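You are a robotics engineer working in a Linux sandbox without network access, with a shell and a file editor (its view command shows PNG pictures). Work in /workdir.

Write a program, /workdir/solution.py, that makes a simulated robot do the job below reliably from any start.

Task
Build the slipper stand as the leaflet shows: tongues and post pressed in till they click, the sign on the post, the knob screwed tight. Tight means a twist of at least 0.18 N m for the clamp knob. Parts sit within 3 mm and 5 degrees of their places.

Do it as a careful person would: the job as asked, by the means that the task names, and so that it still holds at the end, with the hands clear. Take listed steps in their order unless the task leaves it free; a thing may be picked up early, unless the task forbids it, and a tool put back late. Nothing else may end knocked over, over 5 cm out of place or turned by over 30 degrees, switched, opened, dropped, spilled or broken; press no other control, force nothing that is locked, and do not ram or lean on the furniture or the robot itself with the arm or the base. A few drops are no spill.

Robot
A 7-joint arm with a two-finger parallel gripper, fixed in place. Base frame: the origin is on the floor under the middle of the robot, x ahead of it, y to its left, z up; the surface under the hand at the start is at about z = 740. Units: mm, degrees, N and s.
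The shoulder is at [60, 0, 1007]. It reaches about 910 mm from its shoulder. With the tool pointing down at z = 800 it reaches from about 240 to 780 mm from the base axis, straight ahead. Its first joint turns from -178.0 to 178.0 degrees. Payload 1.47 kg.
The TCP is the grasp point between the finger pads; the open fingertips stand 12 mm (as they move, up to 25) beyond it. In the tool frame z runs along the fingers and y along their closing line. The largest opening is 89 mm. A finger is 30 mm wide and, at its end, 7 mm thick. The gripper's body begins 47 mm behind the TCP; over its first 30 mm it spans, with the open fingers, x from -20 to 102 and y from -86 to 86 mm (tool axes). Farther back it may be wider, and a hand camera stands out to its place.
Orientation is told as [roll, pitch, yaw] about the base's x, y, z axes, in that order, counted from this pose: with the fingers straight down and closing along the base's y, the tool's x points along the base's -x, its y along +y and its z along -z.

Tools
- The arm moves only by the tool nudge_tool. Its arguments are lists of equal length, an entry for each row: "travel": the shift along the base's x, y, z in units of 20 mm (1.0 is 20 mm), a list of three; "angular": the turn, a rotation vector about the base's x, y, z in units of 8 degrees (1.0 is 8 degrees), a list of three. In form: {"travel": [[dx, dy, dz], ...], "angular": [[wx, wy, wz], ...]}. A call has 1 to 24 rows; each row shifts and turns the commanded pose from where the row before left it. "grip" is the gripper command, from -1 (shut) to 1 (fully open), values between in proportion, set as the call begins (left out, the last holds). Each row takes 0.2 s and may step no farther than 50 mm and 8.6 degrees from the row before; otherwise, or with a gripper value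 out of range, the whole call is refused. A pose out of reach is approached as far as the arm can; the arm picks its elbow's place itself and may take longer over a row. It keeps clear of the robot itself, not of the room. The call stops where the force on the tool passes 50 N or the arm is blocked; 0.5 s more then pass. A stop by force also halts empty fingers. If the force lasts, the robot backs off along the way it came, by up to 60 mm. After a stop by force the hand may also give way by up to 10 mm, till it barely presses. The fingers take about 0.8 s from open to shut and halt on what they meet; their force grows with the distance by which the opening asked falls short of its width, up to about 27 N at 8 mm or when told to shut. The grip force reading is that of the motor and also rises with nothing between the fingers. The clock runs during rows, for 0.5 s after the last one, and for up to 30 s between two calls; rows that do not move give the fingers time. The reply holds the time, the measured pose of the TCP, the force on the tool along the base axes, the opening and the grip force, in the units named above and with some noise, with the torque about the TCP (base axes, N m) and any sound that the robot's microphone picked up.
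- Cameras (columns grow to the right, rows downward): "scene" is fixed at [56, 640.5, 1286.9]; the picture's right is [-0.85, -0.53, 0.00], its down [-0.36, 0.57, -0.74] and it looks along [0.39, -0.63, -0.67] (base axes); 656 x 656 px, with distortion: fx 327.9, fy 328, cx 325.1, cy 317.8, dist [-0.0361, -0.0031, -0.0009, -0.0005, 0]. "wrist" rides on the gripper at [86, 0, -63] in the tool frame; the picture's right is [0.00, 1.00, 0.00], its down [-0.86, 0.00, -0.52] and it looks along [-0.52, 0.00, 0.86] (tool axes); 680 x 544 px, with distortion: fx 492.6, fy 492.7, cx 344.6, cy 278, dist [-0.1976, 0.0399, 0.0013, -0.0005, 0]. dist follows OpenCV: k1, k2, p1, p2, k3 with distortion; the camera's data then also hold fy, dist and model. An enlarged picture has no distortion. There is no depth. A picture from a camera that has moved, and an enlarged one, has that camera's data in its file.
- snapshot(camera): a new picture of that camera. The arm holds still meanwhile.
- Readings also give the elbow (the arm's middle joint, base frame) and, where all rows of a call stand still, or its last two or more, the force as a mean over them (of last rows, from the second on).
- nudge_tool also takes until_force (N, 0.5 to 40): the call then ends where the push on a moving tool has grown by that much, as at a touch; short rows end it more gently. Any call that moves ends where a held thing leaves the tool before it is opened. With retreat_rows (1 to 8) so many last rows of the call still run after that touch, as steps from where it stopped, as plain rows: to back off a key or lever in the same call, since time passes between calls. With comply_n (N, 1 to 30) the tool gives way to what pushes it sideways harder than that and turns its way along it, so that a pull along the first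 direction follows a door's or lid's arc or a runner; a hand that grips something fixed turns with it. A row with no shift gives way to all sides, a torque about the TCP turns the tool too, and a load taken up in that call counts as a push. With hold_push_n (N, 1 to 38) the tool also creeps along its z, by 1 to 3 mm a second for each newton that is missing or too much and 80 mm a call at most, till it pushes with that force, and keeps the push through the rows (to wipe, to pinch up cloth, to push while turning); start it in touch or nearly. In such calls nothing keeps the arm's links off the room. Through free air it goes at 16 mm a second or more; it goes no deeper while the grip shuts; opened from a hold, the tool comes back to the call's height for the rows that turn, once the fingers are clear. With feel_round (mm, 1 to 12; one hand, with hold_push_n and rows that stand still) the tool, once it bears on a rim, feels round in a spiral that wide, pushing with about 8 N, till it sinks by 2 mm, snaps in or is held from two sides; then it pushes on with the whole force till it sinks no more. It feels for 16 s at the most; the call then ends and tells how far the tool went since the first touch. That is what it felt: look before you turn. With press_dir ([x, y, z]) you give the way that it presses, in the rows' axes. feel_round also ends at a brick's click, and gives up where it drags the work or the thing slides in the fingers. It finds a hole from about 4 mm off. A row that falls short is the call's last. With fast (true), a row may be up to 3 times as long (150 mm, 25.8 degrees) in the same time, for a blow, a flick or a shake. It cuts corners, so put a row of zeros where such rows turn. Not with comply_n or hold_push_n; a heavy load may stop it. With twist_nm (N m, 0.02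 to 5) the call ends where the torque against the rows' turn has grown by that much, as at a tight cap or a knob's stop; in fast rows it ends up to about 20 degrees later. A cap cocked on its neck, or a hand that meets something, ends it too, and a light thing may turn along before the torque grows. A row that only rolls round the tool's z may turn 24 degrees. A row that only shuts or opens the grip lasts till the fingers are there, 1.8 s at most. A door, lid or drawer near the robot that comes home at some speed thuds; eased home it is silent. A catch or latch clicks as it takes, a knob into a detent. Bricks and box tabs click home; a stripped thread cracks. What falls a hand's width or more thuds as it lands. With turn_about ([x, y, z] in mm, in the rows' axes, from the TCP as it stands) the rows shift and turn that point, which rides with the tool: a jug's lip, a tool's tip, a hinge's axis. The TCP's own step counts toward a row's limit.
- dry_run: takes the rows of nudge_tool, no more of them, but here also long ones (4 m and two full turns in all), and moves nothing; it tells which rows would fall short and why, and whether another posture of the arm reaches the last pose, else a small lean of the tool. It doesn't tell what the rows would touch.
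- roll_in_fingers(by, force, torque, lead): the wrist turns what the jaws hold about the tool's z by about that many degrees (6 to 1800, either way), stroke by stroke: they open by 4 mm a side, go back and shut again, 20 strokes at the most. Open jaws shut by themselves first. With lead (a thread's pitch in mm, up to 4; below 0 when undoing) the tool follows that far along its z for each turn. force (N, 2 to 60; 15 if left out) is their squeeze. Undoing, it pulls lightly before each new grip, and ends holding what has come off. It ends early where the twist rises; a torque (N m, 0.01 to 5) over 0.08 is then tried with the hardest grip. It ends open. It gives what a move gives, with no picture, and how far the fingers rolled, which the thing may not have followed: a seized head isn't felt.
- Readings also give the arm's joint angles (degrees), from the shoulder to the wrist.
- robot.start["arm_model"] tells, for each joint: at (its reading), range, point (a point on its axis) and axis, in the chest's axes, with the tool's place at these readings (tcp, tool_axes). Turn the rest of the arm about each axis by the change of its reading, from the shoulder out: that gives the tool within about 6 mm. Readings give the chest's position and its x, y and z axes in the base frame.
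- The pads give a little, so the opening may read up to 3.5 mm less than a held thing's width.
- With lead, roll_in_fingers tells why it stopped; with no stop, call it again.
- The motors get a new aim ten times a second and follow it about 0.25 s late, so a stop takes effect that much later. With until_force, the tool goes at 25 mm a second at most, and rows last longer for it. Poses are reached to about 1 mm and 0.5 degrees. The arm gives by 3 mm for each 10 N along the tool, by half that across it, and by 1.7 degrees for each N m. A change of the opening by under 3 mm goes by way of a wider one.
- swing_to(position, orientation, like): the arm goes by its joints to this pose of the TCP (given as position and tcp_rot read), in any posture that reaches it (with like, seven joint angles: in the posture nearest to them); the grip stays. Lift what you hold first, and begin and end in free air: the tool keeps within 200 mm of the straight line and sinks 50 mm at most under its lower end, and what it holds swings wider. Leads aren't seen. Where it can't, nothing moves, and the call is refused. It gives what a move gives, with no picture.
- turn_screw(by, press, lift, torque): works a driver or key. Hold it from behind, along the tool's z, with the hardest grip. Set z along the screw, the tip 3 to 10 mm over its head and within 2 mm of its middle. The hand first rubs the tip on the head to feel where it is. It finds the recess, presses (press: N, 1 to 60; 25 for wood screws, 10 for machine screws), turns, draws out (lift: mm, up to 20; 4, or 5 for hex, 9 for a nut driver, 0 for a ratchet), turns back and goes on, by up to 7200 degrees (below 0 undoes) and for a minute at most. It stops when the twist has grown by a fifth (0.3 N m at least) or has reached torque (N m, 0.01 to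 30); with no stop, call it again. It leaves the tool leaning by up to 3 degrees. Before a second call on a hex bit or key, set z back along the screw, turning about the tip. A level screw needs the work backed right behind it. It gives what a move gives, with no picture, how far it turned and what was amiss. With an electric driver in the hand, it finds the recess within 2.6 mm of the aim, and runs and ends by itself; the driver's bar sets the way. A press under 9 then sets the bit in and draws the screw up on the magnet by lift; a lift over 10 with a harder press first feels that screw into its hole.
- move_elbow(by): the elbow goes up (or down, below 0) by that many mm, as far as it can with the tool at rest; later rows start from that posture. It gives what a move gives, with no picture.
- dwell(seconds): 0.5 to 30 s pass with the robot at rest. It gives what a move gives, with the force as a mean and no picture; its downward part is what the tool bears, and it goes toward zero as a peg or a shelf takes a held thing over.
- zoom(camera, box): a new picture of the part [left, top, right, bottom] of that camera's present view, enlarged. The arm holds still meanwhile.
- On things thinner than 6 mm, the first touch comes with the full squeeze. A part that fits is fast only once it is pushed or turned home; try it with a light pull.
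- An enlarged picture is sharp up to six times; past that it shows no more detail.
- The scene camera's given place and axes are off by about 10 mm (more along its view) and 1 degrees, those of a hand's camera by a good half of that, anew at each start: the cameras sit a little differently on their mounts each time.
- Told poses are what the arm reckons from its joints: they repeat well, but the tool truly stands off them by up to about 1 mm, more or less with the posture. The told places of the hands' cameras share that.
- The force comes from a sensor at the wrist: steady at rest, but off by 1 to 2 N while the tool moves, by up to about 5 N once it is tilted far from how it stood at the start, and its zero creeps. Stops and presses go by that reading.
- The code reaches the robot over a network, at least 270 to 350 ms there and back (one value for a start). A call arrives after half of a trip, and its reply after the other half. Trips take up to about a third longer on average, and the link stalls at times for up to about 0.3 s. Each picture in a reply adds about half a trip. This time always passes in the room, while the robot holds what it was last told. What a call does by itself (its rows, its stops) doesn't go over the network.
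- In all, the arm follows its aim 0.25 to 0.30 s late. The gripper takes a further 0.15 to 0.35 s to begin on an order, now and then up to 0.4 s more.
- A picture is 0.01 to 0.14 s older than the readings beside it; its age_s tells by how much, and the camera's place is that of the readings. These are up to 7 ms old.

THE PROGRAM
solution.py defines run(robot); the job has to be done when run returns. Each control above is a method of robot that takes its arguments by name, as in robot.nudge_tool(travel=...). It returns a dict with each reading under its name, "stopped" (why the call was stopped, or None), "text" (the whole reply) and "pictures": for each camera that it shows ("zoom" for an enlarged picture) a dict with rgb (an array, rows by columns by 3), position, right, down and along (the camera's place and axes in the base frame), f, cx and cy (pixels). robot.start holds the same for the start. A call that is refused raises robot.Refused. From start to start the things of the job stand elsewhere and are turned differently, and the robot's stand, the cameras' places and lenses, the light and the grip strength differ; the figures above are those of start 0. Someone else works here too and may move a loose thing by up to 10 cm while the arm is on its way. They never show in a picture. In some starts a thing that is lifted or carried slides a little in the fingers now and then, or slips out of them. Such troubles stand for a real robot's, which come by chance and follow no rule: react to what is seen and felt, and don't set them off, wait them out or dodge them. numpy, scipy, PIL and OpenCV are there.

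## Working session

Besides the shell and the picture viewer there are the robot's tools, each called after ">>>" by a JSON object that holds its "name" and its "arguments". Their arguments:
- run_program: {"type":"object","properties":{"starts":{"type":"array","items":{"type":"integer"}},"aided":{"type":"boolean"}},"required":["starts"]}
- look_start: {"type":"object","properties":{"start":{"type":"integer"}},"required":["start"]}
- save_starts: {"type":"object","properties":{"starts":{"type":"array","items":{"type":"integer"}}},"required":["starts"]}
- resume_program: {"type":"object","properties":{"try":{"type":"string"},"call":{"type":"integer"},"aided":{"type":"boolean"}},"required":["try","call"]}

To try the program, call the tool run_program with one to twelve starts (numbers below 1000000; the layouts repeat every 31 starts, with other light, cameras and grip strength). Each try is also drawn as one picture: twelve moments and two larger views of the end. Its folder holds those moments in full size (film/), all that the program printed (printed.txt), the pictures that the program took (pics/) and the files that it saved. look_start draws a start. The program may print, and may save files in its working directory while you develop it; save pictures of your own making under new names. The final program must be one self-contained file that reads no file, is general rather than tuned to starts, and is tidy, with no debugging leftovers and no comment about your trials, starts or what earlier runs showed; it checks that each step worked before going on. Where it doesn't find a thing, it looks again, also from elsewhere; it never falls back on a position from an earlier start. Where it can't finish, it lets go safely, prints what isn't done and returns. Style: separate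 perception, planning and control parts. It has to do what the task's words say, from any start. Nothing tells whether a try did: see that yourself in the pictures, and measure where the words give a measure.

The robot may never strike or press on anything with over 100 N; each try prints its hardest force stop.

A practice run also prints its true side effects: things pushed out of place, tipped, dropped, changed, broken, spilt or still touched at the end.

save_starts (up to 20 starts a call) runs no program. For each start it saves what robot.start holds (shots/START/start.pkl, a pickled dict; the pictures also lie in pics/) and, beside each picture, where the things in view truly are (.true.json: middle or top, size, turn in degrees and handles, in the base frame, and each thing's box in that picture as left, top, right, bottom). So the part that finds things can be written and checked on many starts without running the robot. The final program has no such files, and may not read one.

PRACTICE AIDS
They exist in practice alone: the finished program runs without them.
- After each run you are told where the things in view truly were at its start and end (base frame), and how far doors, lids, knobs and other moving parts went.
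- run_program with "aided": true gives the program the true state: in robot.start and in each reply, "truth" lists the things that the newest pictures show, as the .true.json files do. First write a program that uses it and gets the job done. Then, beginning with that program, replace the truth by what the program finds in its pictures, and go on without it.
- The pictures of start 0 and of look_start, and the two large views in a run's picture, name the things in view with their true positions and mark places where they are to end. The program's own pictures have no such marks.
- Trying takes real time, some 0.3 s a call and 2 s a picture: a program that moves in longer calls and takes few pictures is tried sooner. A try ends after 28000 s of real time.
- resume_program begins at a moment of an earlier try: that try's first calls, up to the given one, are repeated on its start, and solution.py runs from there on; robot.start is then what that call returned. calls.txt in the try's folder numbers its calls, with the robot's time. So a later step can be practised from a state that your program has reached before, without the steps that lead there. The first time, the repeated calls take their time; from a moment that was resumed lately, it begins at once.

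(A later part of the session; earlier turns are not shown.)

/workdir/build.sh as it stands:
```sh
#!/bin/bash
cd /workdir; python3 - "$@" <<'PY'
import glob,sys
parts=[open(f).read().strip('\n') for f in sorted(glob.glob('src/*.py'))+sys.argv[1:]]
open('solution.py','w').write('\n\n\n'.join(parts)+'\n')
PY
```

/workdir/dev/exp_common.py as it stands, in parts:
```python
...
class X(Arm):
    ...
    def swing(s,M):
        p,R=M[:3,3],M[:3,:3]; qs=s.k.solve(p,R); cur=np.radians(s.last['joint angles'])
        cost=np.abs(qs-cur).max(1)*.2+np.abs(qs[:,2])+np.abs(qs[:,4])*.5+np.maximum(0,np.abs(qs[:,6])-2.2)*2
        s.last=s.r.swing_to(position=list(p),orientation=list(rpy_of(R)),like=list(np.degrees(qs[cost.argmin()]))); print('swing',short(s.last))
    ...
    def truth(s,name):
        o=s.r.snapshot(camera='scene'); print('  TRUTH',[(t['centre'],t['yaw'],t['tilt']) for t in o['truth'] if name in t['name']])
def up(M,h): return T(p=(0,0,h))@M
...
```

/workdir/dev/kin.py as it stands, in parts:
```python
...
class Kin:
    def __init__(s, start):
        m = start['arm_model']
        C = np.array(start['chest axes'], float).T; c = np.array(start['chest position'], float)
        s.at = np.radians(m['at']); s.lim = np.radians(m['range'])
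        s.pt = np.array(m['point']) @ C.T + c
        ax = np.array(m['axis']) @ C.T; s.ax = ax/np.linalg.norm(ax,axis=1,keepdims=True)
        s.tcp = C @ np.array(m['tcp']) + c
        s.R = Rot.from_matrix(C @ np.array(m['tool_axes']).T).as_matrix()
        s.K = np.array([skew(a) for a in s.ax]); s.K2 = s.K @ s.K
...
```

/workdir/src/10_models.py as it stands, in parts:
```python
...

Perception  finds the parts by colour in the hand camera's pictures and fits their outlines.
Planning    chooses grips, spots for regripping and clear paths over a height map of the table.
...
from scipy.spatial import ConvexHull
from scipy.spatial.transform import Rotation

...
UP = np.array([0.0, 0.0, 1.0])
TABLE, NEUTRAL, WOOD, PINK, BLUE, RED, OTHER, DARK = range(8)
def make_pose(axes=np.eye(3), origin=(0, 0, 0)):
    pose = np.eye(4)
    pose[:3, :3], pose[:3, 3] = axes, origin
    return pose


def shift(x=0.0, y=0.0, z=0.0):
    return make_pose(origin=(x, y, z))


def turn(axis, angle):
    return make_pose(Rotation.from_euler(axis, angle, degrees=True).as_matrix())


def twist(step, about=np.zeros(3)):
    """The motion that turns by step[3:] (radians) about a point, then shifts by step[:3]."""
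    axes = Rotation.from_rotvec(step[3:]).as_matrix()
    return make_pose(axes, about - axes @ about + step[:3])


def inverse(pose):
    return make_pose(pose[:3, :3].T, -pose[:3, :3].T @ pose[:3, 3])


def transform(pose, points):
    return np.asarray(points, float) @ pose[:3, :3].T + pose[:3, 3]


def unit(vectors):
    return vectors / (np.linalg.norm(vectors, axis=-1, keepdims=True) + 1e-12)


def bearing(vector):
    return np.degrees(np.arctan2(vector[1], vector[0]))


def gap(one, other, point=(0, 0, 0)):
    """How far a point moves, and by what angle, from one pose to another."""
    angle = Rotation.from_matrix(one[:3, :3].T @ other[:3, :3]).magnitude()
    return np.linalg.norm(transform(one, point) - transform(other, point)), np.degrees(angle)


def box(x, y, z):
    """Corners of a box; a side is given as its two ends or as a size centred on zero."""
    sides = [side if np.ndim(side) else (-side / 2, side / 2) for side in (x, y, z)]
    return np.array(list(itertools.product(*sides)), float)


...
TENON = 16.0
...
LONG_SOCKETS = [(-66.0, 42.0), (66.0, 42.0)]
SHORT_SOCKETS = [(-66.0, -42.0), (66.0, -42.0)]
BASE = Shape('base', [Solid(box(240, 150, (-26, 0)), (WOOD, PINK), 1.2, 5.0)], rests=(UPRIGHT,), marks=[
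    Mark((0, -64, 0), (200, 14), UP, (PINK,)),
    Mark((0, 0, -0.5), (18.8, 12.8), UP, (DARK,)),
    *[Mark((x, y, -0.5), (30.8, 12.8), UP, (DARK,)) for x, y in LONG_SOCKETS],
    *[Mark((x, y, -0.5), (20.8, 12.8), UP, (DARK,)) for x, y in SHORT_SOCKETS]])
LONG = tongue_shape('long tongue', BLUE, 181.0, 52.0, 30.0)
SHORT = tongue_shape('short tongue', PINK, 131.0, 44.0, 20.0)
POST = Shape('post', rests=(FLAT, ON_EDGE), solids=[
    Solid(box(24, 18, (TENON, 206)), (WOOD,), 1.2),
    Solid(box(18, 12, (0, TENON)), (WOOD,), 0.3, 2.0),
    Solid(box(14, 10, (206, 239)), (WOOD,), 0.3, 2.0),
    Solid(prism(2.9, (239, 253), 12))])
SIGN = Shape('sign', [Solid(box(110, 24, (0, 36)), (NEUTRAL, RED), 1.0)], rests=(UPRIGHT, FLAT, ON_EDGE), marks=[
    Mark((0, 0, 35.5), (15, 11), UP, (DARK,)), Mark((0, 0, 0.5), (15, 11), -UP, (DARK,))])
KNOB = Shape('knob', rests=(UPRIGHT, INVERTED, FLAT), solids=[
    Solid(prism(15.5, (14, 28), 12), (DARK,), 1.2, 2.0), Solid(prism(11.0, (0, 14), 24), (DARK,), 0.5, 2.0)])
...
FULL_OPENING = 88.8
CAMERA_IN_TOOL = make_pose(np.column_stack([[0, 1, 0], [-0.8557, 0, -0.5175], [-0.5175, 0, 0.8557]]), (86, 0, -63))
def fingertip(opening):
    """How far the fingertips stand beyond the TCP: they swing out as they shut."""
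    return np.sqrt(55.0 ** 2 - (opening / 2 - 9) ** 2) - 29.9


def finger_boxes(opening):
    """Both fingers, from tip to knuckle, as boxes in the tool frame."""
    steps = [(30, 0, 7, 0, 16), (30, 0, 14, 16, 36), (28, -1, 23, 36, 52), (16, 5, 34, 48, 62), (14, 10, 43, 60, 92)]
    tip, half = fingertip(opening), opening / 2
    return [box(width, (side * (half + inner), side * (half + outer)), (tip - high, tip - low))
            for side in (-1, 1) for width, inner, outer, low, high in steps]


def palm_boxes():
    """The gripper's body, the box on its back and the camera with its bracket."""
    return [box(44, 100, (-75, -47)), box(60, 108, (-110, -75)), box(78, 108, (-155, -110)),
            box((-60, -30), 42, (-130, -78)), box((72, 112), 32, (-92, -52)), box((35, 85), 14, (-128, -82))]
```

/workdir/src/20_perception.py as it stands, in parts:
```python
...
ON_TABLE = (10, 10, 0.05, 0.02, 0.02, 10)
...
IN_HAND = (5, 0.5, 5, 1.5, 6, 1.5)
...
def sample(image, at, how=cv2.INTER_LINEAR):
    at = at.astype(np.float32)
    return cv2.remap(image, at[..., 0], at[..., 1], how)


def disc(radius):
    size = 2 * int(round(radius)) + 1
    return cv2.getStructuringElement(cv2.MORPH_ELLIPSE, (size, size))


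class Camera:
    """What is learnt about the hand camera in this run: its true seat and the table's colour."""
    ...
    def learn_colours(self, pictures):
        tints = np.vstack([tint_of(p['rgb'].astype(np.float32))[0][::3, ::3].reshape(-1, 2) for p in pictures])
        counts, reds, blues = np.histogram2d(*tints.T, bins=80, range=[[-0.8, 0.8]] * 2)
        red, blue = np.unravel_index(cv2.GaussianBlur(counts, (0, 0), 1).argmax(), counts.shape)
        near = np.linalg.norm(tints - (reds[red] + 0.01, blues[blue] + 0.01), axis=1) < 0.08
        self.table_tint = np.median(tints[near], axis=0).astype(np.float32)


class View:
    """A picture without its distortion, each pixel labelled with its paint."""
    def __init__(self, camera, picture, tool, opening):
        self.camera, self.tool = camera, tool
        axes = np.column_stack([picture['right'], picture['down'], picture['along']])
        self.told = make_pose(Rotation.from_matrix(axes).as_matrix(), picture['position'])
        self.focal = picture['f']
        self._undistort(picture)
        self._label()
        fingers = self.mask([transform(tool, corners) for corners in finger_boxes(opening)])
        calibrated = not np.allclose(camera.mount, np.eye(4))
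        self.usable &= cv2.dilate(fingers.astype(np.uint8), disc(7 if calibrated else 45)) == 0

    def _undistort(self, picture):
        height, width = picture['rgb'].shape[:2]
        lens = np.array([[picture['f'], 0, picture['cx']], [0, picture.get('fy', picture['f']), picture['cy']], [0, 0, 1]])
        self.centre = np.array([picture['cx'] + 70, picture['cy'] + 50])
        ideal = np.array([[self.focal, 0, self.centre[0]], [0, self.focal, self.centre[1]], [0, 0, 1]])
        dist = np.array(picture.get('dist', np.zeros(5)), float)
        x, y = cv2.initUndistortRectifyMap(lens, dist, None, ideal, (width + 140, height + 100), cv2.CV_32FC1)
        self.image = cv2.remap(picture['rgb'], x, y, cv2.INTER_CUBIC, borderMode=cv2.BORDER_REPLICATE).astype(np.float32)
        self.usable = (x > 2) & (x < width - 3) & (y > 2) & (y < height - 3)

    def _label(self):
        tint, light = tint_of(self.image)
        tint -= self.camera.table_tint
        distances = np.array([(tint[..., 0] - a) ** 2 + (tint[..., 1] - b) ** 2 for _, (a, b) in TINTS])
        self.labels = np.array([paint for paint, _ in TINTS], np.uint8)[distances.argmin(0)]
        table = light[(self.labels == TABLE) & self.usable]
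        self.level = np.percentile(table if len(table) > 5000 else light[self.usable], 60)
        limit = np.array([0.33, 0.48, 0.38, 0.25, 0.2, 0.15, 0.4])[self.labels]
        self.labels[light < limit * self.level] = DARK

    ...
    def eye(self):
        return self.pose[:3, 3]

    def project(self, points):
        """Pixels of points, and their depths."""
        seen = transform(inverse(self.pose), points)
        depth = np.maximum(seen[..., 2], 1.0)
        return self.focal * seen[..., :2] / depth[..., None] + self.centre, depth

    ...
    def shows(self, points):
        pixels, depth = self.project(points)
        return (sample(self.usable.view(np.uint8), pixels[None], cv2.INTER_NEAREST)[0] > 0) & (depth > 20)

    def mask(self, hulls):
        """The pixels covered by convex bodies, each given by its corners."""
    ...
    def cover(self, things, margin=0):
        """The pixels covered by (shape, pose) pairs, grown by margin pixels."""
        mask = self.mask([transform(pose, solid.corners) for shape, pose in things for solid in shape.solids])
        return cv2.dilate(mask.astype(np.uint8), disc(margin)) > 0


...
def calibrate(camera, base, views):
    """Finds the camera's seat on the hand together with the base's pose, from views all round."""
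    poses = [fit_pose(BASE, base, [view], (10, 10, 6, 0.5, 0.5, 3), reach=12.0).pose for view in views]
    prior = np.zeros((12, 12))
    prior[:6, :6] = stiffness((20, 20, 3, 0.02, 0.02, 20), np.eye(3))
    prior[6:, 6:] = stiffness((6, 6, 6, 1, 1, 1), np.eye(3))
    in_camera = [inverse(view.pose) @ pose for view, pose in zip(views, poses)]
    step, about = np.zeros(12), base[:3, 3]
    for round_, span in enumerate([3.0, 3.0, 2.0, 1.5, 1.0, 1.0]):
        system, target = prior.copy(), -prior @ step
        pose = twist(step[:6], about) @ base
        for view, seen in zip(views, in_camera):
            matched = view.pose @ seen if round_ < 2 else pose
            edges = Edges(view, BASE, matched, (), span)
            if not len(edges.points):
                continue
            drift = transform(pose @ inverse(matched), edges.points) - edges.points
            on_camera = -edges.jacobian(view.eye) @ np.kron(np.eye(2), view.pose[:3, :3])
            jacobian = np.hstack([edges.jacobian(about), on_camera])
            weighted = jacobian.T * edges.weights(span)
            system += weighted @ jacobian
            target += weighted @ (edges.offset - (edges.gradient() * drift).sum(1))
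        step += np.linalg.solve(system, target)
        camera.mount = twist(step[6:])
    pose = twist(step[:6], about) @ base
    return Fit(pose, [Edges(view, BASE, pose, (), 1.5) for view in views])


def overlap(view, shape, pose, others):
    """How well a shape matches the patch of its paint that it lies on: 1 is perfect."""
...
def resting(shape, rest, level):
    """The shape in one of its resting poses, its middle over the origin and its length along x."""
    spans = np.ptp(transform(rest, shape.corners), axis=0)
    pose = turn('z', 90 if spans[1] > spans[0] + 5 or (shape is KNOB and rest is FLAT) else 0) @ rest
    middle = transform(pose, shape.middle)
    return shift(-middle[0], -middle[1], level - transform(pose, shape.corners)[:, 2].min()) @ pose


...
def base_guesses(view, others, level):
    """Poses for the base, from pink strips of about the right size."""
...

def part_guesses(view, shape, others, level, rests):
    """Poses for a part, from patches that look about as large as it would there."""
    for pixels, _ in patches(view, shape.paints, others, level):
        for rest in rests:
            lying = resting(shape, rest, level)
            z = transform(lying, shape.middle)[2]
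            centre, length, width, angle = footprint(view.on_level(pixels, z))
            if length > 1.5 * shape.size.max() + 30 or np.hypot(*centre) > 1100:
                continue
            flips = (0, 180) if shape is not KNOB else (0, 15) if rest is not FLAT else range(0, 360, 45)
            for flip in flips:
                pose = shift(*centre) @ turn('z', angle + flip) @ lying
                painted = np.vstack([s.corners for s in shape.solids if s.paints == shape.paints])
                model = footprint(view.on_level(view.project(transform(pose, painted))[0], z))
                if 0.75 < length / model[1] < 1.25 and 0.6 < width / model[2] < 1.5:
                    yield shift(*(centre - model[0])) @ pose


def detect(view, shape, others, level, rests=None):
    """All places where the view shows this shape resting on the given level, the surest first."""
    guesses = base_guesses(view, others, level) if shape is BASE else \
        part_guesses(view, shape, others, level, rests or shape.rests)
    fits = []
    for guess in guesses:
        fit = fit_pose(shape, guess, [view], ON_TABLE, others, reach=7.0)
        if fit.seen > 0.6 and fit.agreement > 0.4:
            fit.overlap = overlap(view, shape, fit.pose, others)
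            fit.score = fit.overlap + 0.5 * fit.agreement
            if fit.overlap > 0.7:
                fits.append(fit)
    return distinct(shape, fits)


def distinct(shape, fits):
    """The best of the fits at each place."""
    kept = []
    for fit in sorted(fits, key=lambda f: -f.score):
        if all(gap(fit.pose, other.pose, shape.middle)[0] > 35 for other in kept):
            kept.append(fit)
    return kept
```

View /workdir/pics/a.png

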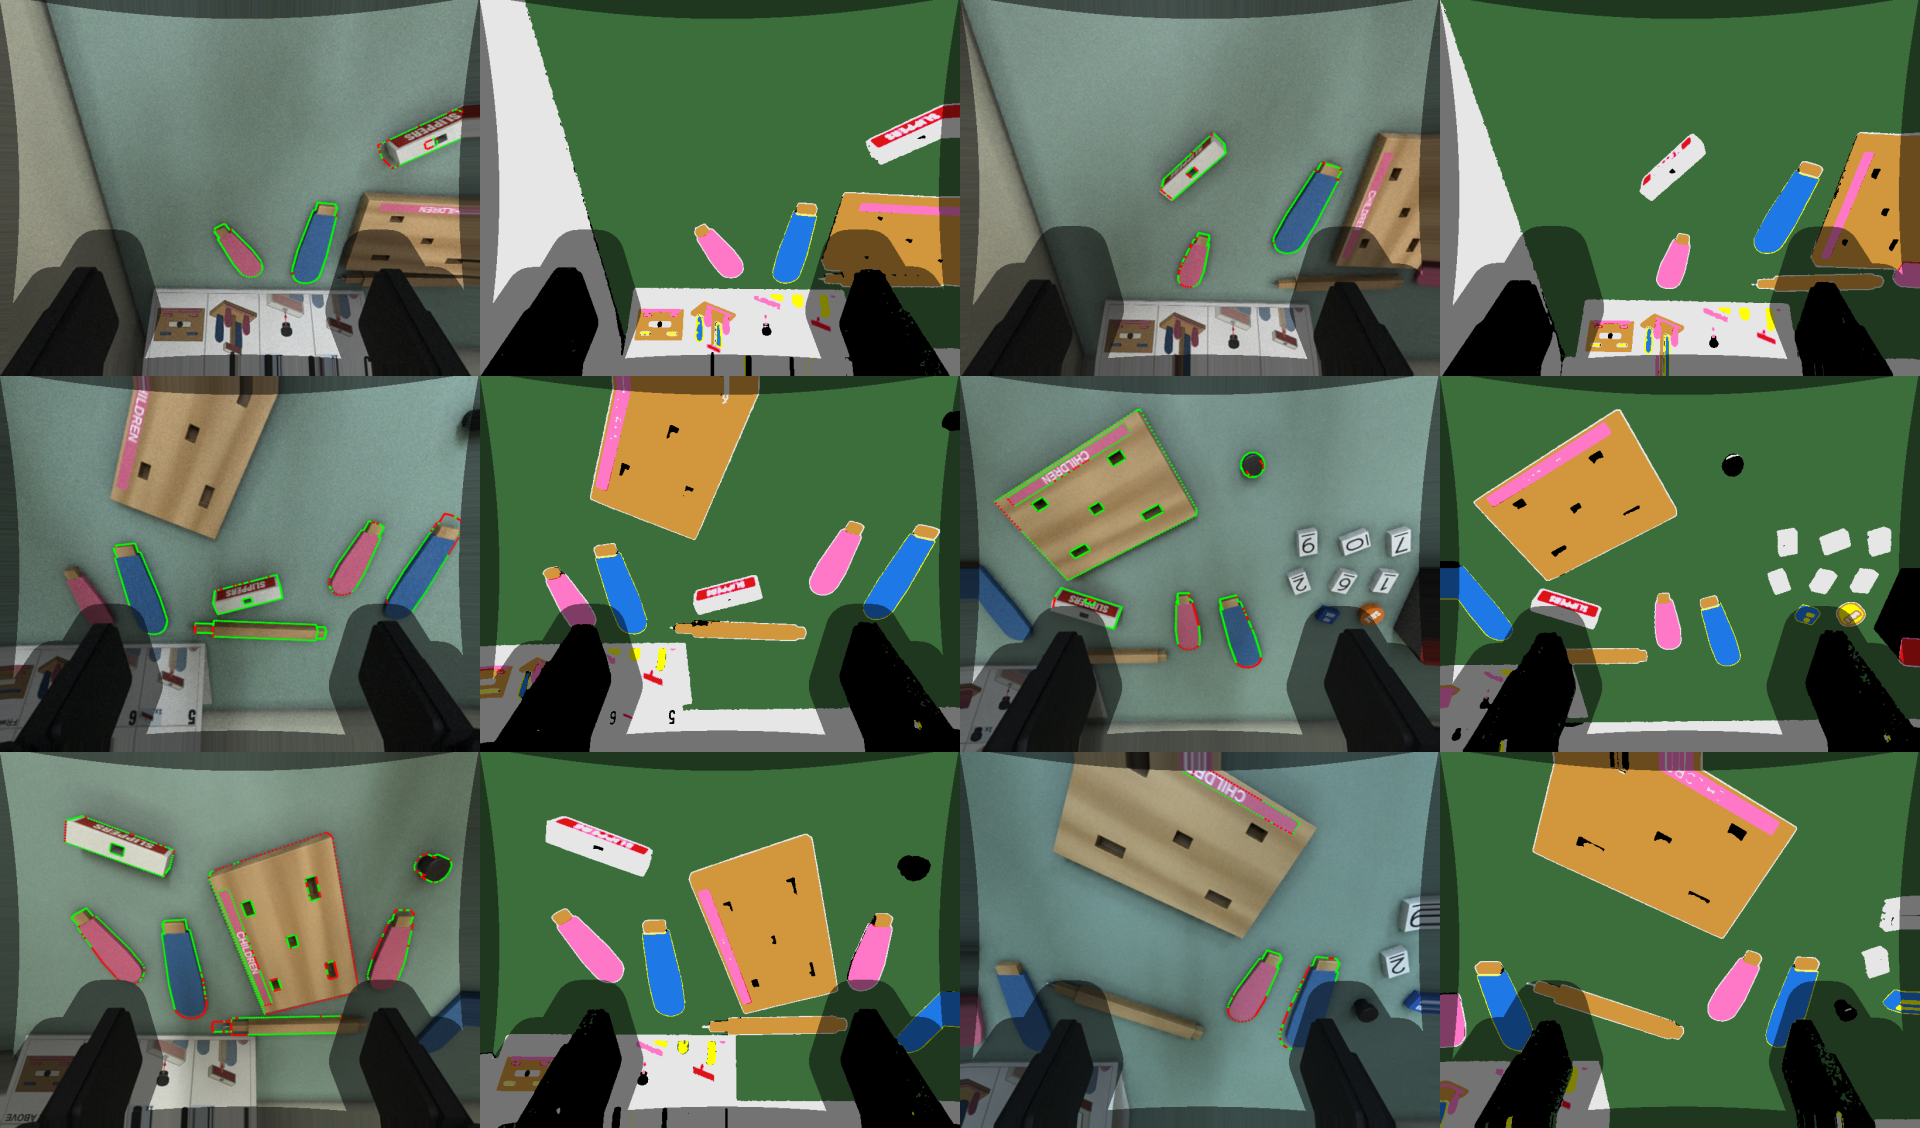

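```bash
cd /workdir; python3 - <<'EOF'
import re
p='src/20_perception.py'; s=open(p).read()
s=s.replace('''def detect(view, shape, others, level, rests=None):
    """All places where the view shows this shape resting on the given level, the surest first."""
    guesses = base_guesses(view, others, level) if shape is BASE else \\
        part_guesses(view, shape, others, level, rests or shape.rests)
    fits = []
    for guess in guesses:
        fit = fit_pose(shape, guess, [view], ON_TABLE, others, reach=7.0)
        if fit.seen > 0.6 and fit.agreement > 0.4:
            fit.overlap = overlap(view, shape, fit.pose, others)
            fit.score = fit.overlap + 0.5 * fit.agreement
            if fit.overlap > 0.7:
                fits.append(fit)
    return distinct(shape, fits)
''','''def rate(fit, shape, view, others):
    """Scores a fit by its edges and its paint; a doubtful one gets zero."""
    fit.score = 0.0
    if fit.seen > 0.55 and fit.agreement > 0.5:
        fit.overlap = overlap(view, shape, fit.pose, others)
        whole = view.shows(transform(fit.pose, shape.corners)).all() or shape is BASE
        if fit.overlap > (0.6 if shape is KNOB else 0.72) and whole:
            fit.score = fit.overlap + 0.5 * fit.agreement + 0.3 * fit.seen
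    return fit


def detect(view, shape, others, level, freedom=ON_TABLE):
    """All places where the view shows this shape resting on the given level, the surest first."""
    guesses = base_guesses(view, others, level) if shape is BASE else part_guesses(view, shape, others, level)
    fits = [rate(fit_pose(shape, guess, [view], freedom, others, reach=7.0), shape, view, others) for guess in guesses]
    return distinct(shape, [fit for fit in fits if fit.score])
''')
s=s.replace("def part_guesses(view, shape, others, level, rests):","def part_guesses(view, shape, others, level):").replace("for rest in rests:","for rest in shape.rests:")
s=s.replace('''        self._label()
        fingers = self.mask([transform(tool, corners) for corners in finger_boxes(opening)])
        calibrated = not np.allclose(camera.mount, np.eye(4))
        self.usable &= cv2.dilate(fingers.astype(np.uint8), disc(7 if calibrated else 45)) == 0
''','''        self._label()
        self.mask_fingers()

    def mask_fingers(self):
        fingers = self.mask([transform(self.tool, corners) for corners in finger_boxes(self.opening)])
        margin = 45 if np.allclose(self.camera.mount, np.eye(4)) else 7
        self.usable = self.inside & (cv2.dilate(fingers.astype(np.uint8), disc(margin)) == 0)
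''')
s=s.replace("self.camera, self.tool = camera, tool","self.camera, self.tool, self.opening = camera, tool, opening")
s=s.replace("self.usable = (x > 2)","self.inside = (x > 2)").replace("table = light[(self.labels == TABLE) & self.usable]","table = light[(self.labels == TABLE) & self.inside]").replace("else light[self.usable], 60)","else light[self.inside], 60)")
s=s.replace('''    camera.mount = twist(step[6:])
    pose =''','''    camera.mount = twist(step[6:])
    for view in views:
        view.mask_fingers()
    pose =''')
open(p,'w').write(s)
p='src/10_models.py'; s=open(p).read()
s=s.replace("(NEUTRAL, RED), 1.0)","(NEUTRAL, RED, PINK), 1.0)")
open(p,'w').write(s)
EOF
cat > src/30_world.py <<'EOF'
class Part:
    """One piece of the kit: lying at a pose, held, mounted at a seat on the base, or not found."""

    def __init__(self, shape):
        self.shape, self.pose, self.seat = shape, None, None


class World:
    """What the pictures have shown: the base, the parts, and which cells of the table are free."""

    CELL, CORNER, CELLS = 2.0, np.array([100.0, -860.0]), (480, 860)
    UNSEEN, FREE, HIDDEN, TAKEN = range(4)

    def __init__(self, level):
        self.level = level
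        self.base = None
        self.parts = [Part(shape) for shape in (LONG, LONG, SHORT, SHORT, POST, SIGN, KNOB)]
        self.cells = np.full(self.CELLS, self.UNSEEN, np.uint8)

    def pose_of(self, part):
        return part.pose if part.seat is None else self.base @ part.seat

    def things(self, but=()):
        """Shapes and poses of the base and of all parts whose place is known."""
        known = [(BASE, self.base)] if self.base is not None and BASE not in but else []
        return known + [(part.shape, self.pose_of(part)) for part in self.parts
                        if part not in but and self.pose_of(part) is not None]

    def index(self, points):
        cell = ((points[..., :2] - self.CORNER) / self.CELL + 0.5).astype(int)
        return np.clip(cell[..., 0], 0, self.CELLS[0] - 1), np.clip(cell[..., 1], 0, self.CELLS[1] - 1)

    def map_table(self, views, in_hand=()):
        """A cell is free if any view shows the table there, and taken if they show a strange thing."""
        grid = np.dstack([*(np.indices(self.CELLS) * self.CELL + self.CORNER[:, None, None]),
                          np.full(self.CELLS, self.level)])
        free, strange, hidden = np.zeros((3, *self.CELLS), bool)
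        for view in views:
            pixels, depth = view.project(grid)
            sorts = np.where(view.labels == TABLE, self.FREE, self.TAKEN).astype(np.uint8)
            sorts[view.cover(self.things(), 9) & (view.labels != TABLE)] = self.HIDDEN
            sorts[~view.usable | view.cover(in_hand, 25)] = self.UNSEEN
            steep = np.linalg.norm(grid[..., :2] - view.eye[:2], axis=2) < 1.3 * (view.eye[2] - self.level)
            seen = sample(sorts, pixels, cv2.INTER_NEAREST) * (steep & (depth > 20))
            free |= seen == self.FREE
            strange |= seen == self.TAKEN
            hidden |= seen == self.HIDDEN
        strange_wide = cv2.morphologyEx((strange & ~free).astype(np.uint8), cv2.MORPH_OPEN, disc(2)) > 0
        self.cells[(hidden | strange) & (self.cells == self.UNSEEN)] = self.HIDDEN
        self.cells[strange_wide] = self.TAKEN
        self.cells[free] = self.FREE

    def stamp(self, heights, things):
        for shape, pose in things:
            for solid in shape.solids:
                corners = transform(pose, solid.corners)
                cells = (corners[:, 1::-1] - self.CORNER[::-1]) / self.CELL
                patch = np.zeros(self.CELLS, np.uint8)
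                cv2.fillConvexPoly(patch, cv2.convexHull((cells * 8).astype(np.int32)), 1, shift=3)
                heights[patch > 0] = np.maximum(heights[patch > 0], corners[:, 2].max())
        return heights

    def heights(self, but=()):
        """The top of whatever stands on each cell.

        Small strange things count as low. Large ones and unseen ground count as rising steeply away
        from the robot, as a leaning leaflet does.
        """
        blocked = np.isin(self.cells, (self.UNSEEN, self.TAKEN))
        _, numbers, stats, _ = cv2.connectedComponentsWithStats(blocked.astype(np.uint8), connectivity=4)
        large = blocked & (stats[:, cv2.CC_STAT_AREA] * self.CELL ** 2 > 12000)[numbers]
        rows = np.arange(self.CELLS[0])[:, None]
        last_open = np.maximum.accumulate(np.where(blocked, -1, rows), axis=0)
        rise = np.where(last_open < 0, 0, 1.6 * self.CELL * (rows - last_open)) * large
        rise[:, blocked.all(0)] = 450
        heights = (self.level + blocked * 30 + np.minimum(rise, 450)).astype(np.float32)
        return self.stamp(heights, self.things(but))

    def room(self, but=()):
        """For each cell, the distance to the nearest one that isn't bare table."""
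        bare = self.stamp(np.zeros(self.CELLS, np.float32), self.things(but)) == 0
        bare &= np.isin(self.cells, (self.FREE, self.HIDDEN))
        return cv2.distanceTransform(bare.astype(np.uint8), cv2.DIST_L2, 5) * self.CELL
EOF
cat > src/40_planning.py <<'EOF'
# ======================================================================================
# Planning
# ======================================================================================

TOOL_DOWN = make_pose(np.diag([-1.0, 1.0, -1.0]))
SLANT = 48.0
GRIP_STATION = {LONG: 122.0, SHORT: 94.0, POST: 120.0}


class Kinematics:
    """The arm's chain, solved for many poses at once. Joint angles are in radians."""

    LOW = np.radians([-120, -48, -60, 38, -130, -55, -162])
    HIGH = np.radians([120, 78, 60, 163, 130, 150, 162])

    def __init__(self, start):
        model = start['arm_model']
        chest = make_pose(np.array(start['chest axes'], float).T, start['chest position'])
        self.zero = np.radians(model['at'])
        self.points = transform(chest, model['point'])
        self.axes = unit(np.array(model['axis']) @ chest[:3, :3].T)
        self.tool = chest @ make_pose(Rotation.from_matrix(np.array(model['tool_axes']).T).as_matrix(), model['tcp'])
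        self.cross = np.array([np.cross(np.eye(3), axis) for axis in self.axes])

    def forward(self, joints):
        """Tool poses, and a point and the axis of each joint."""
        angles = np.atleast_2d(joints) - self.zero
        sin, versin = np.sin(angles)[..., None, None], 1 - np.cos(angles)[..., None, None]
        turned, moved = np.tile(np.eye(3), (len(angles), 1, 1)), np.zeros((len(angles), 3))
        points, axes = np.empty((2, len(angles), 7, 3))
        for j, cross in enumerate(self.cross):
            points[:, j], axes[:, j] = turned @ self.points[j] + moved, turned @ self.axes[j]
            turned = turned @ (np.eye(3) + sin[:, j] * cross + versin[:, j] * (cross @ cross))
            moved = points[:, j] - turned @ self.points[j]
        poses = np.tile(np.eye(4), (len(angles), 1, 1))
        poses[:, :3, :3], poses[:, :3, 3] = turned @ self.tool[:3, :3], turned @ self.tool[:3, 3] + moved
        return poses, points, axes

    def converge(self, poses, joints, rounds=30):
        """Joints near the given ones that reach the poses, elbow up, and which of them do."""
        joints = np.array(joints, float)
        for round_ in range(rounds):
            if round_ < rounds - 10:
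                joints[:, 2] *= 0.8
            now, points, axes = self.forward(joints)
            spin = Rotation.from_matrix(poses[:, :3, :3] @ now[:, :3, :3].transpose(0, 2, 1)).as_rotvec()
            error = np.hstack([(poses[:, :3, 3] - now[:, :3, 3]) / 300, spin])
            columns = np.concatenate([np.cross(axes, now[:, None, :3, 3] - points) / 300, axes], axis=2)
            normal = columns.transpose(0, 2, 1) @ columns + 1e-3 * np.eye(6)
            step = (columns @ np.linalg.solve(normal, error[..., None]))[..., 0]
            step *= np.minimum(1, 0.6 / (np.abs(step).max(1, keepdims=True) + 1e-9))
            joints = np.clip(joints + step, self.LOW, self.HIGH)
        return joints, np.linalg.norm(error, axis=1) < 2e-3

    def solve(self, poses, near=None):
        """The best posture for each pose and its cost; the cost is infinite out of reach."""
        poses = np.array(poses)
        azimuth = np.arctan2(poses[:, 1, 3], poses[:, 0, 3] - self.points[0, 0])
        seeds = np.radians([[0, 20, 0, 100, roll, pitch, spin] for spin in (-110, 0, 110)
                            for roll, pitch in ((-60, 60), (60, 60), (0, -15))])
        seeds = seeds + azimuth[:, None, None] * np.eye(7)[0]
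        joints, reached = self.converge(np.repeat(poses, seeds.shape[1], axis=0), seeds.reshape(-1, 7))
        cost = np.where(reached, self.strain(joints) + (0 if near is None else self.effort(joints, near)), np.inf)
        cost, joints = cost.reshape(seeds.shape[:2]), joints.reshape(seeds.shape)
        return joints[np.arange(len(poses)), cost.argmin(1)], cost.min(1)

    @staticmethod
    def strain(joints):
        """How awkward postures are: near a limit, stretched, folded or with the elbow out."""
        _, lift, elbow, bend, roll, pitch, spin = np.degrees(joints).T
        over = np.array([(np.abs(spin) - 120) / 25, (np.abs(roll) - 60) / 45, (60 - bend) / 20, (bend - 140) / 15,
                         (25 - pitch) / 45, (pitch - 120) / 20, (-25 - lift) / 20, np.abs(elbow) / 30])
        return (np.maximum(over, 0) ** 2).sum(0)

    @staticmethod
    def effort(joints, others):
        return 0.15 * (np.abs(joints - others) * (2.5, 1.5, 1, 1, 1, 1, 1)).sum(-1)


def box_skin(corners, spacing):
    """Points along the edges of a box."""
    low, high = corners.min(0), corners.max(0)
    ticks = [np.linspace(a, b, int(np.ceil((b - a) / spacing)) + 1) for a, b in zip(low, high)]
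    grid = np.array(list(itertools.product(*ticks)))
    return grid[(np.isclose(grid, low) | np.isclose(grid, high)).sum(1) >= 2]


PALM_SKIN = np.vstack([box_skin(corners, 11) for corners in palm_boxes()])


def hand_skin(opening):
    return np.vstack([PALM_SKIN] + [box_skin(corners, 6) for corners in finger_boxes(opening)])


class Obstacles:
    """The height map grown by a margin, for checking the hand and the arm against it."""

    BALL = np.vstack([[0, 0, -1], *[[r * np.cos(a), r * np.sin(a), -np.sqrt(1 - r * r)]
                                    for r in (0.7, 1.0) for a in np.arange(8) * np.pi / 4]])

    def __init__(self, world, heights, sideways, above):
        self.world = world
        self.near = cv2.dilate(heights, disc(sideways / world.CELL)) + above
        self.far = cv2.dilate(heights, disc(8)) + 10

    def hand_clear(self, poses, skin):
        points = skin @ poses[:, :3, :3].transpose(0, 2, 1) + poses[:, None, :3, 3]
        off_robot = (np.hypot(points[..., 0] - 60, points[..., 1]) > 150) | (points[..., 2] > 1450)
        return ((points[..., 2] > self.near[self.world.index(points)]) & off_robot).all(1)

    def arm_clear(self, poses, points):
        flange = poses[:, :3, 3] - poses[:, :3, 2] * 170
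        wrist = poses[:, :3, 3] - poses[:, :3, 2] * 250
        forearm = [points[:, 4] + (points[:, 3] - points[:, 4]) * k for k in (0, 0.2, 0.4, 0.6, 0.8)]
        balls = [(flange, 48), ((flange + wrist) / 2, 48), (wrist, 55)] + [(centre, 75) for centre in forearm]
        skin = np.concatenate([centre[:, None] + radius * self.BALL for centre, radius in balls], axis=1)
        return (skin[..., 2] > self.far[self.world.index(skin)]).all(1)


class Grip:
    """Where the tool sits on a part, and how wide the part is there."""

    def __init__(self, pose, width, cost=0.0, lean=np.eye(4)):
        self.pose, self.width, self.cost, self.lean = pose, width, cost, lean
        self.opening = width + 20

    def on(self, part_pose):
        return part_pose @ self.lean @ self.pose


def make_grip(shape, down, across, tilt, station, depth, cost=0.0, lean=0.0):
    """A grip from above, in the part's axes.

    The fingers close along across and are tilted about it; their lowest edge is at station along the
    part and at depth under its top. With a lean, the hand rolls about the part's length.
    """
    along = np.cross(across, down)
    z = down * np.cos(np.radians(tilt)) + along * np.sin(np.radians(tilt))
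    x = np.cross(across, z)
    width = 30.0 if shape is KNOB else np.ptp(shape.corners @ across)
    lowest = fingertip(width) * z - 15 * x * np.sign(tilt)
    top = (shape.corners @ down).min()
    contact = across * (shape.middle @ across) + along * station + down * (top + depth)
    roll = twist(np.r_[0, 0, 0, along * np.radians(lean)], shape.middle)
    return Grip(make_pose(np.column_stack([x, across, z]), contact - lowest), width, cost, roll)


X, Y, Z = np.eye(3)


def mounting_grips(shape):
    """The grips in which a part can be mounted.

    Tongues and post are held aslant, so that the hand is aslant too once they stand upright and the
    camera looks at their tenon. Sign and knob are held straight from above.
    """
    if shape is SIGN:
        return [make_grip(SIGN, -Z, across, 0, 0, 22) for across in (Y, -Y)]
    if shape is KNOB:
        return [make_grip(KNOB, -Z, turn('z', angle)[:3, 0], 0, 0, 18) for angle in range(0, 360, 30)]
    return [make_grip(shape, Y, -X, SLANT, -GRIP_STATION[shape], min(shape.size[1] - 1.0, 16.0))]


def nearest_axis(direction):
    best = np.abs(direction).argmax()
    return np.eye(3)[best] * np.sign(direction[best])


def carrying_grips(shape, pose):
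    """Grips for moving a part from where it lies to a better place."""
    down = nearest_axis(-pose[2, :3])
    if shape is KNOB:
        sides = [turn('z', angle)[:3, 0] for angle in range(0, 360, 30)]
    else:
        sides = [side * axis for axis in (X, Y, Z) for side in (1, -1) if np.ptp(shape.corners @ axis) < 60]
    height = np.ptp(shape.corners @ down)
    grips = []
    for across in sides:
        if abs(across @ down) > 0.01:
            continue
        along = np.cross(across, down)
        if shape in GRIP_STATION:
            offsets = (0, -25, 25, -50, 50) if shape is POST else (0, 10)
            stations = [(along[2] * (GRIP_STATION[shape] + offset), abs(offset) / 50) for offset in offsets]
        else:
            stations = [(along @ shape.middle + offset, abs(offset) / 25) for offset in ((0, -25, 25) if shape is SIGN else (0,))]
        leans = (0, -8, 8, -15, 15) if shape is POST else (0,)
        for tilt, (station, penalty), lean in itertools.product((0, -15, 15, -30, 30, -45, 45), stations, leans):
            depth = min(height - 1.0, 22.0 if shape is not KNOB else 20.0) - 0.3 * abs(lean)
            grips.append(make_grip(shape, down, across, tilt, station, depth, penalty + (tilt / 40) ** 2 + abs(lean) / 6, lean))
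    return grips


class Planner:
    """Chooses postures, grips, spots and paths that keep clear of all that is known."""

    def __init__(self, kinematics, world):
        self.kinematics, self.world = kinematics, world

    def obstacles(self, but=(), sideways=2.0, above=0.2):
        return Obstacles(self.world, self.world.heights(but), sideways, above)

    def postures(self, poses, obstacles, skin, near=None, lift=0.0):
        """Joints and cost for each tool pose; infinite where it, or the pose lift above it, is barred."""
        poses = np.array(poses)
        joints, cost = np.zeros((len(poses), 7)), np.full(len(poses), np.inf)
        clear = np.flatnonzero(obstacles.hand_clear(poses, skin))
        if len(clear):
            joints[clear], cost[clear] = self.kinematics.solve(poses[clear], near)
            fine = obstacles.arm_clear(poses[clear], self.kinematics.forward(joints[clear])[1])
            if lift:
                fine &= self.kinematics.converge(shift(z=lift) @ poses[clear], joints[clear], 12)[1]
            cost[clear[~fine]] = np.inf
        return joints, cost

    def rank_grips(self, part, pose, grips, near=None):
        """The grips that can be taken at this pose, best first, each with its joints and cost."""
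        obstacles = self.obstacles(but=[part])
        ranked = []
        for width in {grip.width for grip in grips}:
            left = [grip for grip in grips if grip.width == width]
            for play, penalty in ((26, 0.0), (16, 0.4), (9, 1.2)):
                skin = np.vstack([hand_skin(width), hand_skin(width + play)])
                joints, costs = self.postures([grip.on(pose) for grip in left], obstacles, skin, near, lift=45)
                for grip, posture, cost in zip(left, joints, costs):
                    if np.isfinite(cost):
                        grip.opening = width + play
                        ranked.append((cost + grip.cost + penalty, grip, posture))
                left = [grip for grip, cost in zip(left, costs) if not np.isfinite(cost)]
                if not left:
                    break
        return sorted(ranked, key=lambda entry: entry[0])

    def spots(self, part, rest, count=160):
        """Poses on bare table, well clear of things and of the table's edge."""
        room = self.world.room(but=[part])
        lying = resting(part.shape, rest, self.world.level)
        poses = np.array([turn('z', azimuth) @ shift(radius) @ turn('z', heading) @ lying
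                          for radius in range(370, 700, 30) for azimuth in range(-56, 57, 4) for heading in range(0, 360, 20)])
        outline = part.shape.skin @ poses[:, :3, :3].transpose(0, 2, 1) + poses[:, None, :3, 3]
        margin = room[self.world.index(outline)].min(1)
        roomy = np.flatnonzero(margin > (35 if (margin > 35).sum() > count else 18))
        chosen = np.random.default_rng(0).permutation(roomy)[:count]
        return poses[chosen], np.maximum(0, 70 - margin[chosen]) / 50

    def relay(self, part, near, goal):
        """A grip on the lying part and a spot from which it can then be taken for mounting at goal."""
        shape = part.shape
        picks = self.rank_grips(part, part.pose, carrying_grips(shape, part.pose), near)[:8]
        poses, costs = self.spots(part, shape.rests[0])
        if not picks or not len(poses):
            return None
        obstacles = self.obstacles(but=[part], sideways=8.0)
        final = mounting_grips(shape)[0]
        skin = np.vstack([hand_skin(final.width), hand_skin(final.width + 26)])
        costs = costs + self.postures(poses @ final.pose, obstacles, skin, lift=60)[1]
        costs += np.linalg.norm(poses[:, :2, 3] - goal[:2, 3], axis=1) / 400
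        order = [i for i in np.argsort(costs)[:25] if np.isfinite(costs[i])]
        best = (np.inf, None)
        for cost, grip, joints in picks if order else ():
            if cost + costs[order[0]] < best[0]:
                skin = np.vstack([hand_skin(grip.width), hand_skin(grip.width + 16)])
                total = cost + costs[order] + self.postures(poses[order] @ grip.pose, obstacles, skin, joints, lift=45)[1]
                if total.min() < best[0]:
                    best = (total.min(), (grip, poses[order[total.argmin()]]))
        return best[1]

    def outlook(self, target, distance, near, skin, yaws=range(0, 360, 30), slants=(0, 12, 24)):
        """A tool pose from which the camera looks down at target; slant tips the tool towards upright."""
        options = list(itertools.product(yaws, slants))
        poses = [shift(*target) @ turn('z', yaw) @ turn('y', 31 - slant) @ TOOL_DOWN @ make_pose(CAMERA_IN_TOOL[:3, :3])
                 @ shift(y=15, z=-distance) @ inverse(CAMERA_IN_TOOL) for yaw, slant in options]
        _, cost = self.postures(poses, self.obstacles(sideways=20, above=20), skin, near)
        cost += np.abs([slant for _, slant in options]) / 25
        return poses[cost.argmin()] if np.isfinite(cost.min()) else None

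    def _exits(self, pose, joints):
        """Ways up and in from a pose, each as a list of postures that begins with its own."""
        inward = -unit(np.r_[pose[:2, 3], 0])
        offsets = [(up, back) for up in (30, 70, 120, 180, 250, 320) for back in (0, 60, 140)]
        poses = np.array([shift(*(up * UP + back * inward)) @ pose for up, back in offsets])
        solved, reached = self.kinematics.converge(poses, np.tile(joints, (len(poses), 1)))
        above = {up: posture for (up, back), posture, ok in zip(offsets, solved, reached) if ok and back == 0}
        exits = [[joints]]
        for (up, back), posture, ok in zip(offsets, solved, reached):
            if ok:
                exits.append([joints] + [above[h] for h in sorted(above) if h < up][:None if back == 0 else 2] + [posture])
        return exits

    def _sweep(self, postures):
        steps = [np.linspace(a, b, int(np.abs(b - a).max() / 0.02) + 2)[1:] for a, b in zip(postures, postures[1:])]
        return self.kinematics.forward(np.vstack([postures[0], *steps]))

    def path(self, pose, joints, goal, skin, but=(), goal_joints=None):
        """Tool poses that lead clear of everything from the present pose to goal, or None."""
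        if goal_joints is None:
            (goal_joints,), (cost,) = self.kinematics.solve([goal], joints)
            if not np.isfinite(cost):
                return None
        heights = self.world.heights(but)
        tight = Obstacles(self.world, heights, 0.0, -2.0)
        starts, ends = self._exits(pose, joints), self._exits(goal, goal_joints)
        routes = [(start, end[::-1]) for start in starts for end in ends]
        routes.sort(key=lambda r: sum(self.kinematics.effort(a, b) for a, b in itertools.pairwise(r[0] + r[1])))

        def clear(postures, obstacles):
            poses, points, _ = self._sweep(postures)
            return obstacles.hand_clear(poses, skin).all() and obstacles.arm_clear(poses, points).all()

        open_ends = {id(way[-1]): len(way) == 1 or clear(way, tight) for way in starts + ends}
        for margin in (22.0, 8.0):
            wide = Obstacles(self.world, heights, margin, margin)
            roomy = {id(way[-1]): clear(way[-1:], wide) for way in starts + ends}
            for start, end in routes:
                if all(open_ends[id(q)] and roomy[id(q)] for q in (start[-1], end[0])) and clear([start[-1], end[0]], wide):
                    return [pose, *self._sweep(start + end)[0][1:-1], goal]
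        return None
EOF
cat > src/50_control.py <<'EOF'
# ======================================================================================
# Control
# ======================================================================================

class Setback(Exception):
    """A step went wrong in a way that another try may mend."""


class Arm:
    """The robot's controls in terms of poses, with its latest readings."""

    STILL = np.zeros((2, 6))

    def __init__(self, robot):
        self.robot, self.reading = robot, robot.start

    @property
    def pose(self):
        turned = Rotation.from_euler('xyz', self.reading['tcp_rot'], degrees=True).as_matrix()
        return make_pose(turned @ TOOL_DOWN[:3, :3], self.reading['position'])

    @property
    def joints(self):
        return np.radians(self.reading['joint angles'])

    @property
    def opening(self):
        return float(np.clip(self.reading['gripper_width'], 0, FULL_OPENING))

    @property
    def force(self):
        return np.array(self.reading.get('mean force', self.reading['force']), float)

    def heard(self, *sounds):
        return any(sound in str(self.reading.get('heard', '')) for sound in sounds)

    def picture(self):
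        self.reading = self.robot.snapshot(camera='wrist')
        return self.reading['pictures']['wrist']

    @staticmethod
    def _arguments(rows):
        return {'travel': (rows[:, :3] / 20).tolist(), 'angular': (rows[:, 3:] / 8).tolist()}

    def send(self, rows, **options):
        """Runs rows of shifts and turns; tells whether they all ran."""
        for first in range(0, len(rows), 24):
            self.reading = self.robot.nudge_tool(**self._arguments(rows[first:first + 24]), **options)
            if self.reading['stopped'] or 'out of reach' in self.reading['text']:
                return False
        return True

    @staticmethod
    def rows_along(poses, pace=1.0):
        """Rows that follow the poses, starting and ending gently."""
        poses = np.array(poses)
        turns = Rotation.from_matrix(poses[:, :3, :3])
        lengths = np.maximum(np.linalg.norm(np.diff(poses[:, :3, 3], axis=0), axis=1) / 42,
                             np.degrees((turns[1:] * turns[:-1].inv()).magnitude()) / 7.8)
        marks = np.r_[0, np.cumsum(lengths + 1e-6)] / pace
        speeds = np.ones(int(marks[-1]) + 2)
        speeds[[0, -1]] = 0.5
        times = np.r_[0, np.cumsum(speeds)] / speeds.sum() * marks[-1] * (1 - 1e-9)
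        places = np.column_stack([np.interp(times, marks, poses[:, k, 3]) for k in range(3)])
        turns = Slerp(marks, turns)(times)
        return np.hstack([np.diff(places, axis=0), (turns[1:] * turns[:-1].inv()).as_rotvec(degrees=True)])

    def follow(self, poses, pace=1.0, **options):
        return self.send(np.vstack([self.rows_along(poses, pace), self.STILL]), **options)

    def straight(self, goal, pace=1.0, **options):
        return self.follow([self.pose, goal], pace, **options)

    def settle_at(self, goal):
        """Goes straight to a nearby pose and trims what is left over."""
        for _ in range(3):
            distance, angle = gap(self.pose, goal)
            if distance < 0.6 and angle < 0.45:
                return True
            if not self.straight(goal, 0.6, until_force=8):
                return False
        return True

    def push(self, shift_by, force, step=3.0):
        """Shifts slowly until the force has grown; tells whether it met something."""
        count = int(np.ceil(np.linalg.norm(shift_by) / step))
        rows = np.tile(np.r_[shift_by, 0, 0, 0] / count, (count, 1))
        return not self.send(rows, until_force=force)

    def step(self, shift_by, count=2):
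        return self.send(np.vstack([np.tile(np.r_[shift_by, 0, 0, 0] / count, (count, 1)), self.STILL]))

    def open_to(self, opening):
        self.send(self.STILL[:1], grip=float(np.clip(2 * opening / FULL_OPENING - 1, -1, 1)))

    def shut(self):
        self.open_to(0)

    def raise_elbow(self):
        try:
            self.reading = self.robot.move_elbow(by=250)
        except self.robot.Refused:
            pass

    def swing(self, goal, joints):
        angles = Rotation.from_matrix((goal @ TOOL_DOWN)[:3, :3]).as_euler('xyz', degrees=True)
        try:
            self.reading = self.robot.swing_to(position=goal[:3, 3].tolist(), orientation=angles.tolist(),
                                               like=np.degrees(joints).tolist())
        except self.robot.Refused:
            return False
        return not self.reading['stopped']
EOF
sed -i 's/^from scipy.spatial.transform import Rotation$/from scipy.spatial.transform import Rotation, Slerp/' src/10_models.py
cat > src/60_job.py <<'EOF'
# ======================================================================================
# The job
# ======================================================================================

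class Builder:
    """Looks, plans and moves, one part after the other."""

    def __init__(self, robot):
        self.robot = robot
        self.arm, self.camera = Arm(robot), Camera()
        self.world = World(level=740.0)
        self.planner = Planner(Kinematics(robot.start), self.world)
        self.held, self.in_hand = None, None

    # ---- moving and looking

    def load(self):
        """The held part as things in the base frame."""
        return [(self.held.shape, self.arm.pose @ self.in_hand)] if self.held else []

    def skin(self):
        carried = [transform(self.in_hand, self.held.shape.skin)] if self.held else []
        return np.vstack([hand_skin(self.arm.opening), *carried])

    def check_hold(self):
        if self.held and self.arm.opening < 0.6 * self.held.shape.size.min():
            name, self.held = self.held.shape.name, None
            raise Setback(f'the {name} slipped out of the fingers')

    def travel(self, goal, but=(), joints=None):
        """Takes the tool to goal along a clear path."""
        for _ in range(3):
            if abs(self.arm.joints[2]) > np.radians(40):
                self.arm.raise_elbow()
            path = self.planner.path(self.arm.pose, self.arm.joints, goal, self.skin(), but, joints)
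            if path is None:
                raise Setback('there is no clear path')
            arrived = self.arm.follow(path)
            self.check_hold()
            if arrived:
                return
            if self.arm.reading['stopped']:
                raise Setback(f"the arm was stopped: {self.arm.reading['stopped']}")
            self.arm.raise_elbow()
        raise Setback('the arm does not reach its goal')

    def look(self):
        picture = self.arm.picture()
        self.check_hold()
        return View(self.camera, picture, self.arm.pose, self.arm.opening)

    def look_at(self, target, distance, **choices):
        pose = self.planner.outlook(target, distance, self.arm.joints, self.skin(), **choices)
        if pose is None:
            return None
        self.travel(pose)
        return self.look()

    # ---- finding things

    def survey_poses(self):
        """Three high outlooks that cover the table within reach, the nearest first."""
        side = 1 if self.arm.pose[1, 3] > 0 else -1
        return [turn('z', side * azimuth) @ shift(450, 0, self.world.level + 385) @ turn('z', 180) @ turn('y', 36) @ TOOL_DOWN
                for azimuth in (32, 0, -32)]

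    def first_survey(self):
        """Pictures of the table before anything is known of it: the hand stays up high."""
        kinematics, shots = self.planner.kinematics, []
        for goal in self.survey_poses():
            (joints,), _ = kinematics.solve([goal], self.arm.joints)
            poses = kinematics.forward(np.linspace(self.arm.joints, joints, 80))[0]
            if not self.arm.follow([self.arm.pose, *poses[1:-1], goal]):
                self.arm.swing(goal, joints)
            shots.append((self.arm.picture(), self.arm.pose, self.arm.opening))
        self.camera.learn_colours([shot[0] for shot in shots])
        return [View(self.camera, *shot) for shot in shots]

    def get_bearings(self):
        """Finds the base, calibrates the camera on it, and then finds the parts."""
        world = self.world
        views = self.first_survey()
        world.map_table(views)
        fits = distinct(BASE, [fit for view in views for fit in detect(view, BASE, (), world.level, (10, 10, 8, 1, 1, 10))])
        if not fits:
            raise Setback('the base is not to be seen')
        pose = fits[0].pose
        world.base = shift(*pose[:2, 3], world.level + BASE.size[2]) @ turn('z', bearing(pose[:3, 0]))
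        world.cells[:] = world.UNSEEN
        self.find_parts(views)
        close = []
        for yaw, slants in ((100, (0, 12, 24)), (260, (0, 12, 24)), (180, (26,)), (180, (-14,))):
            view = self.look_at(world.base[:3, 3], 270, yaws=[bearing(pose[:3, 3]) + yaw + k for k in (-20, 0, 20)], slants=slants)
            close += [view] if view else []
        fit = calibrate(self.camera, world.base, close)
        if fit.agreement < 0.7:
            self.camera.mount = np.eye(4)
            raise Setback('the views of the base do not agree')
        world.base, world.level = fit.pose, fit.pose[2, 3] - BASE.size[2]
        for view in views + close:
            view.mask_fingers()
        self.find_parts(views + close)

    def find_parts(self, views):
        """Finds the loose parts afresh and maps the rest of the table."""
        world = self.world
        loose = [part for part in world.parts if part.seat is None and part is not self.held]
        for part in loose:
            part.pose = None
        for shape in (LONG, SHORT, POST, SIGN, KNOB):
            wanted = [part for part in loose if part.shape is shape]
            if wanted:
                fits = [fit for view in views for fit in detect(view, shape, world.things(), world.level)]
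                for part, fit in zip(wanted, distinct(shape, fits)):
                    part.pose = fit.pose
        world.cells[:] = world.UNSEEN
        world.map_table(views)

    def survey(self):
        views = []
        for goal in self.survey_poses():
            self.travel(goal)
            views.append(self.look())
        self.find_parts(views)

    def sight(self, part, view):
        """The pose of a lying part if this view shows it about where it was, else None."""
        others = self.world.things(but=[part])
        fit = fit_pose(part.shape, part.pose, [view], ON_TABLE, others, reach=7.0)
        if fit.seen > 0.3 and fit.agreement > 0.6 and overlap(view, part.shape, fit.pose, others) > 0.65:
            return fit.pose
        return None

    def feel_out(self, view):
        """Measures how the held part sits in the fingers."""
        shape, tool = self.held.shape, view.tool
        fits = []
        for reach in (4.0, 12.0):
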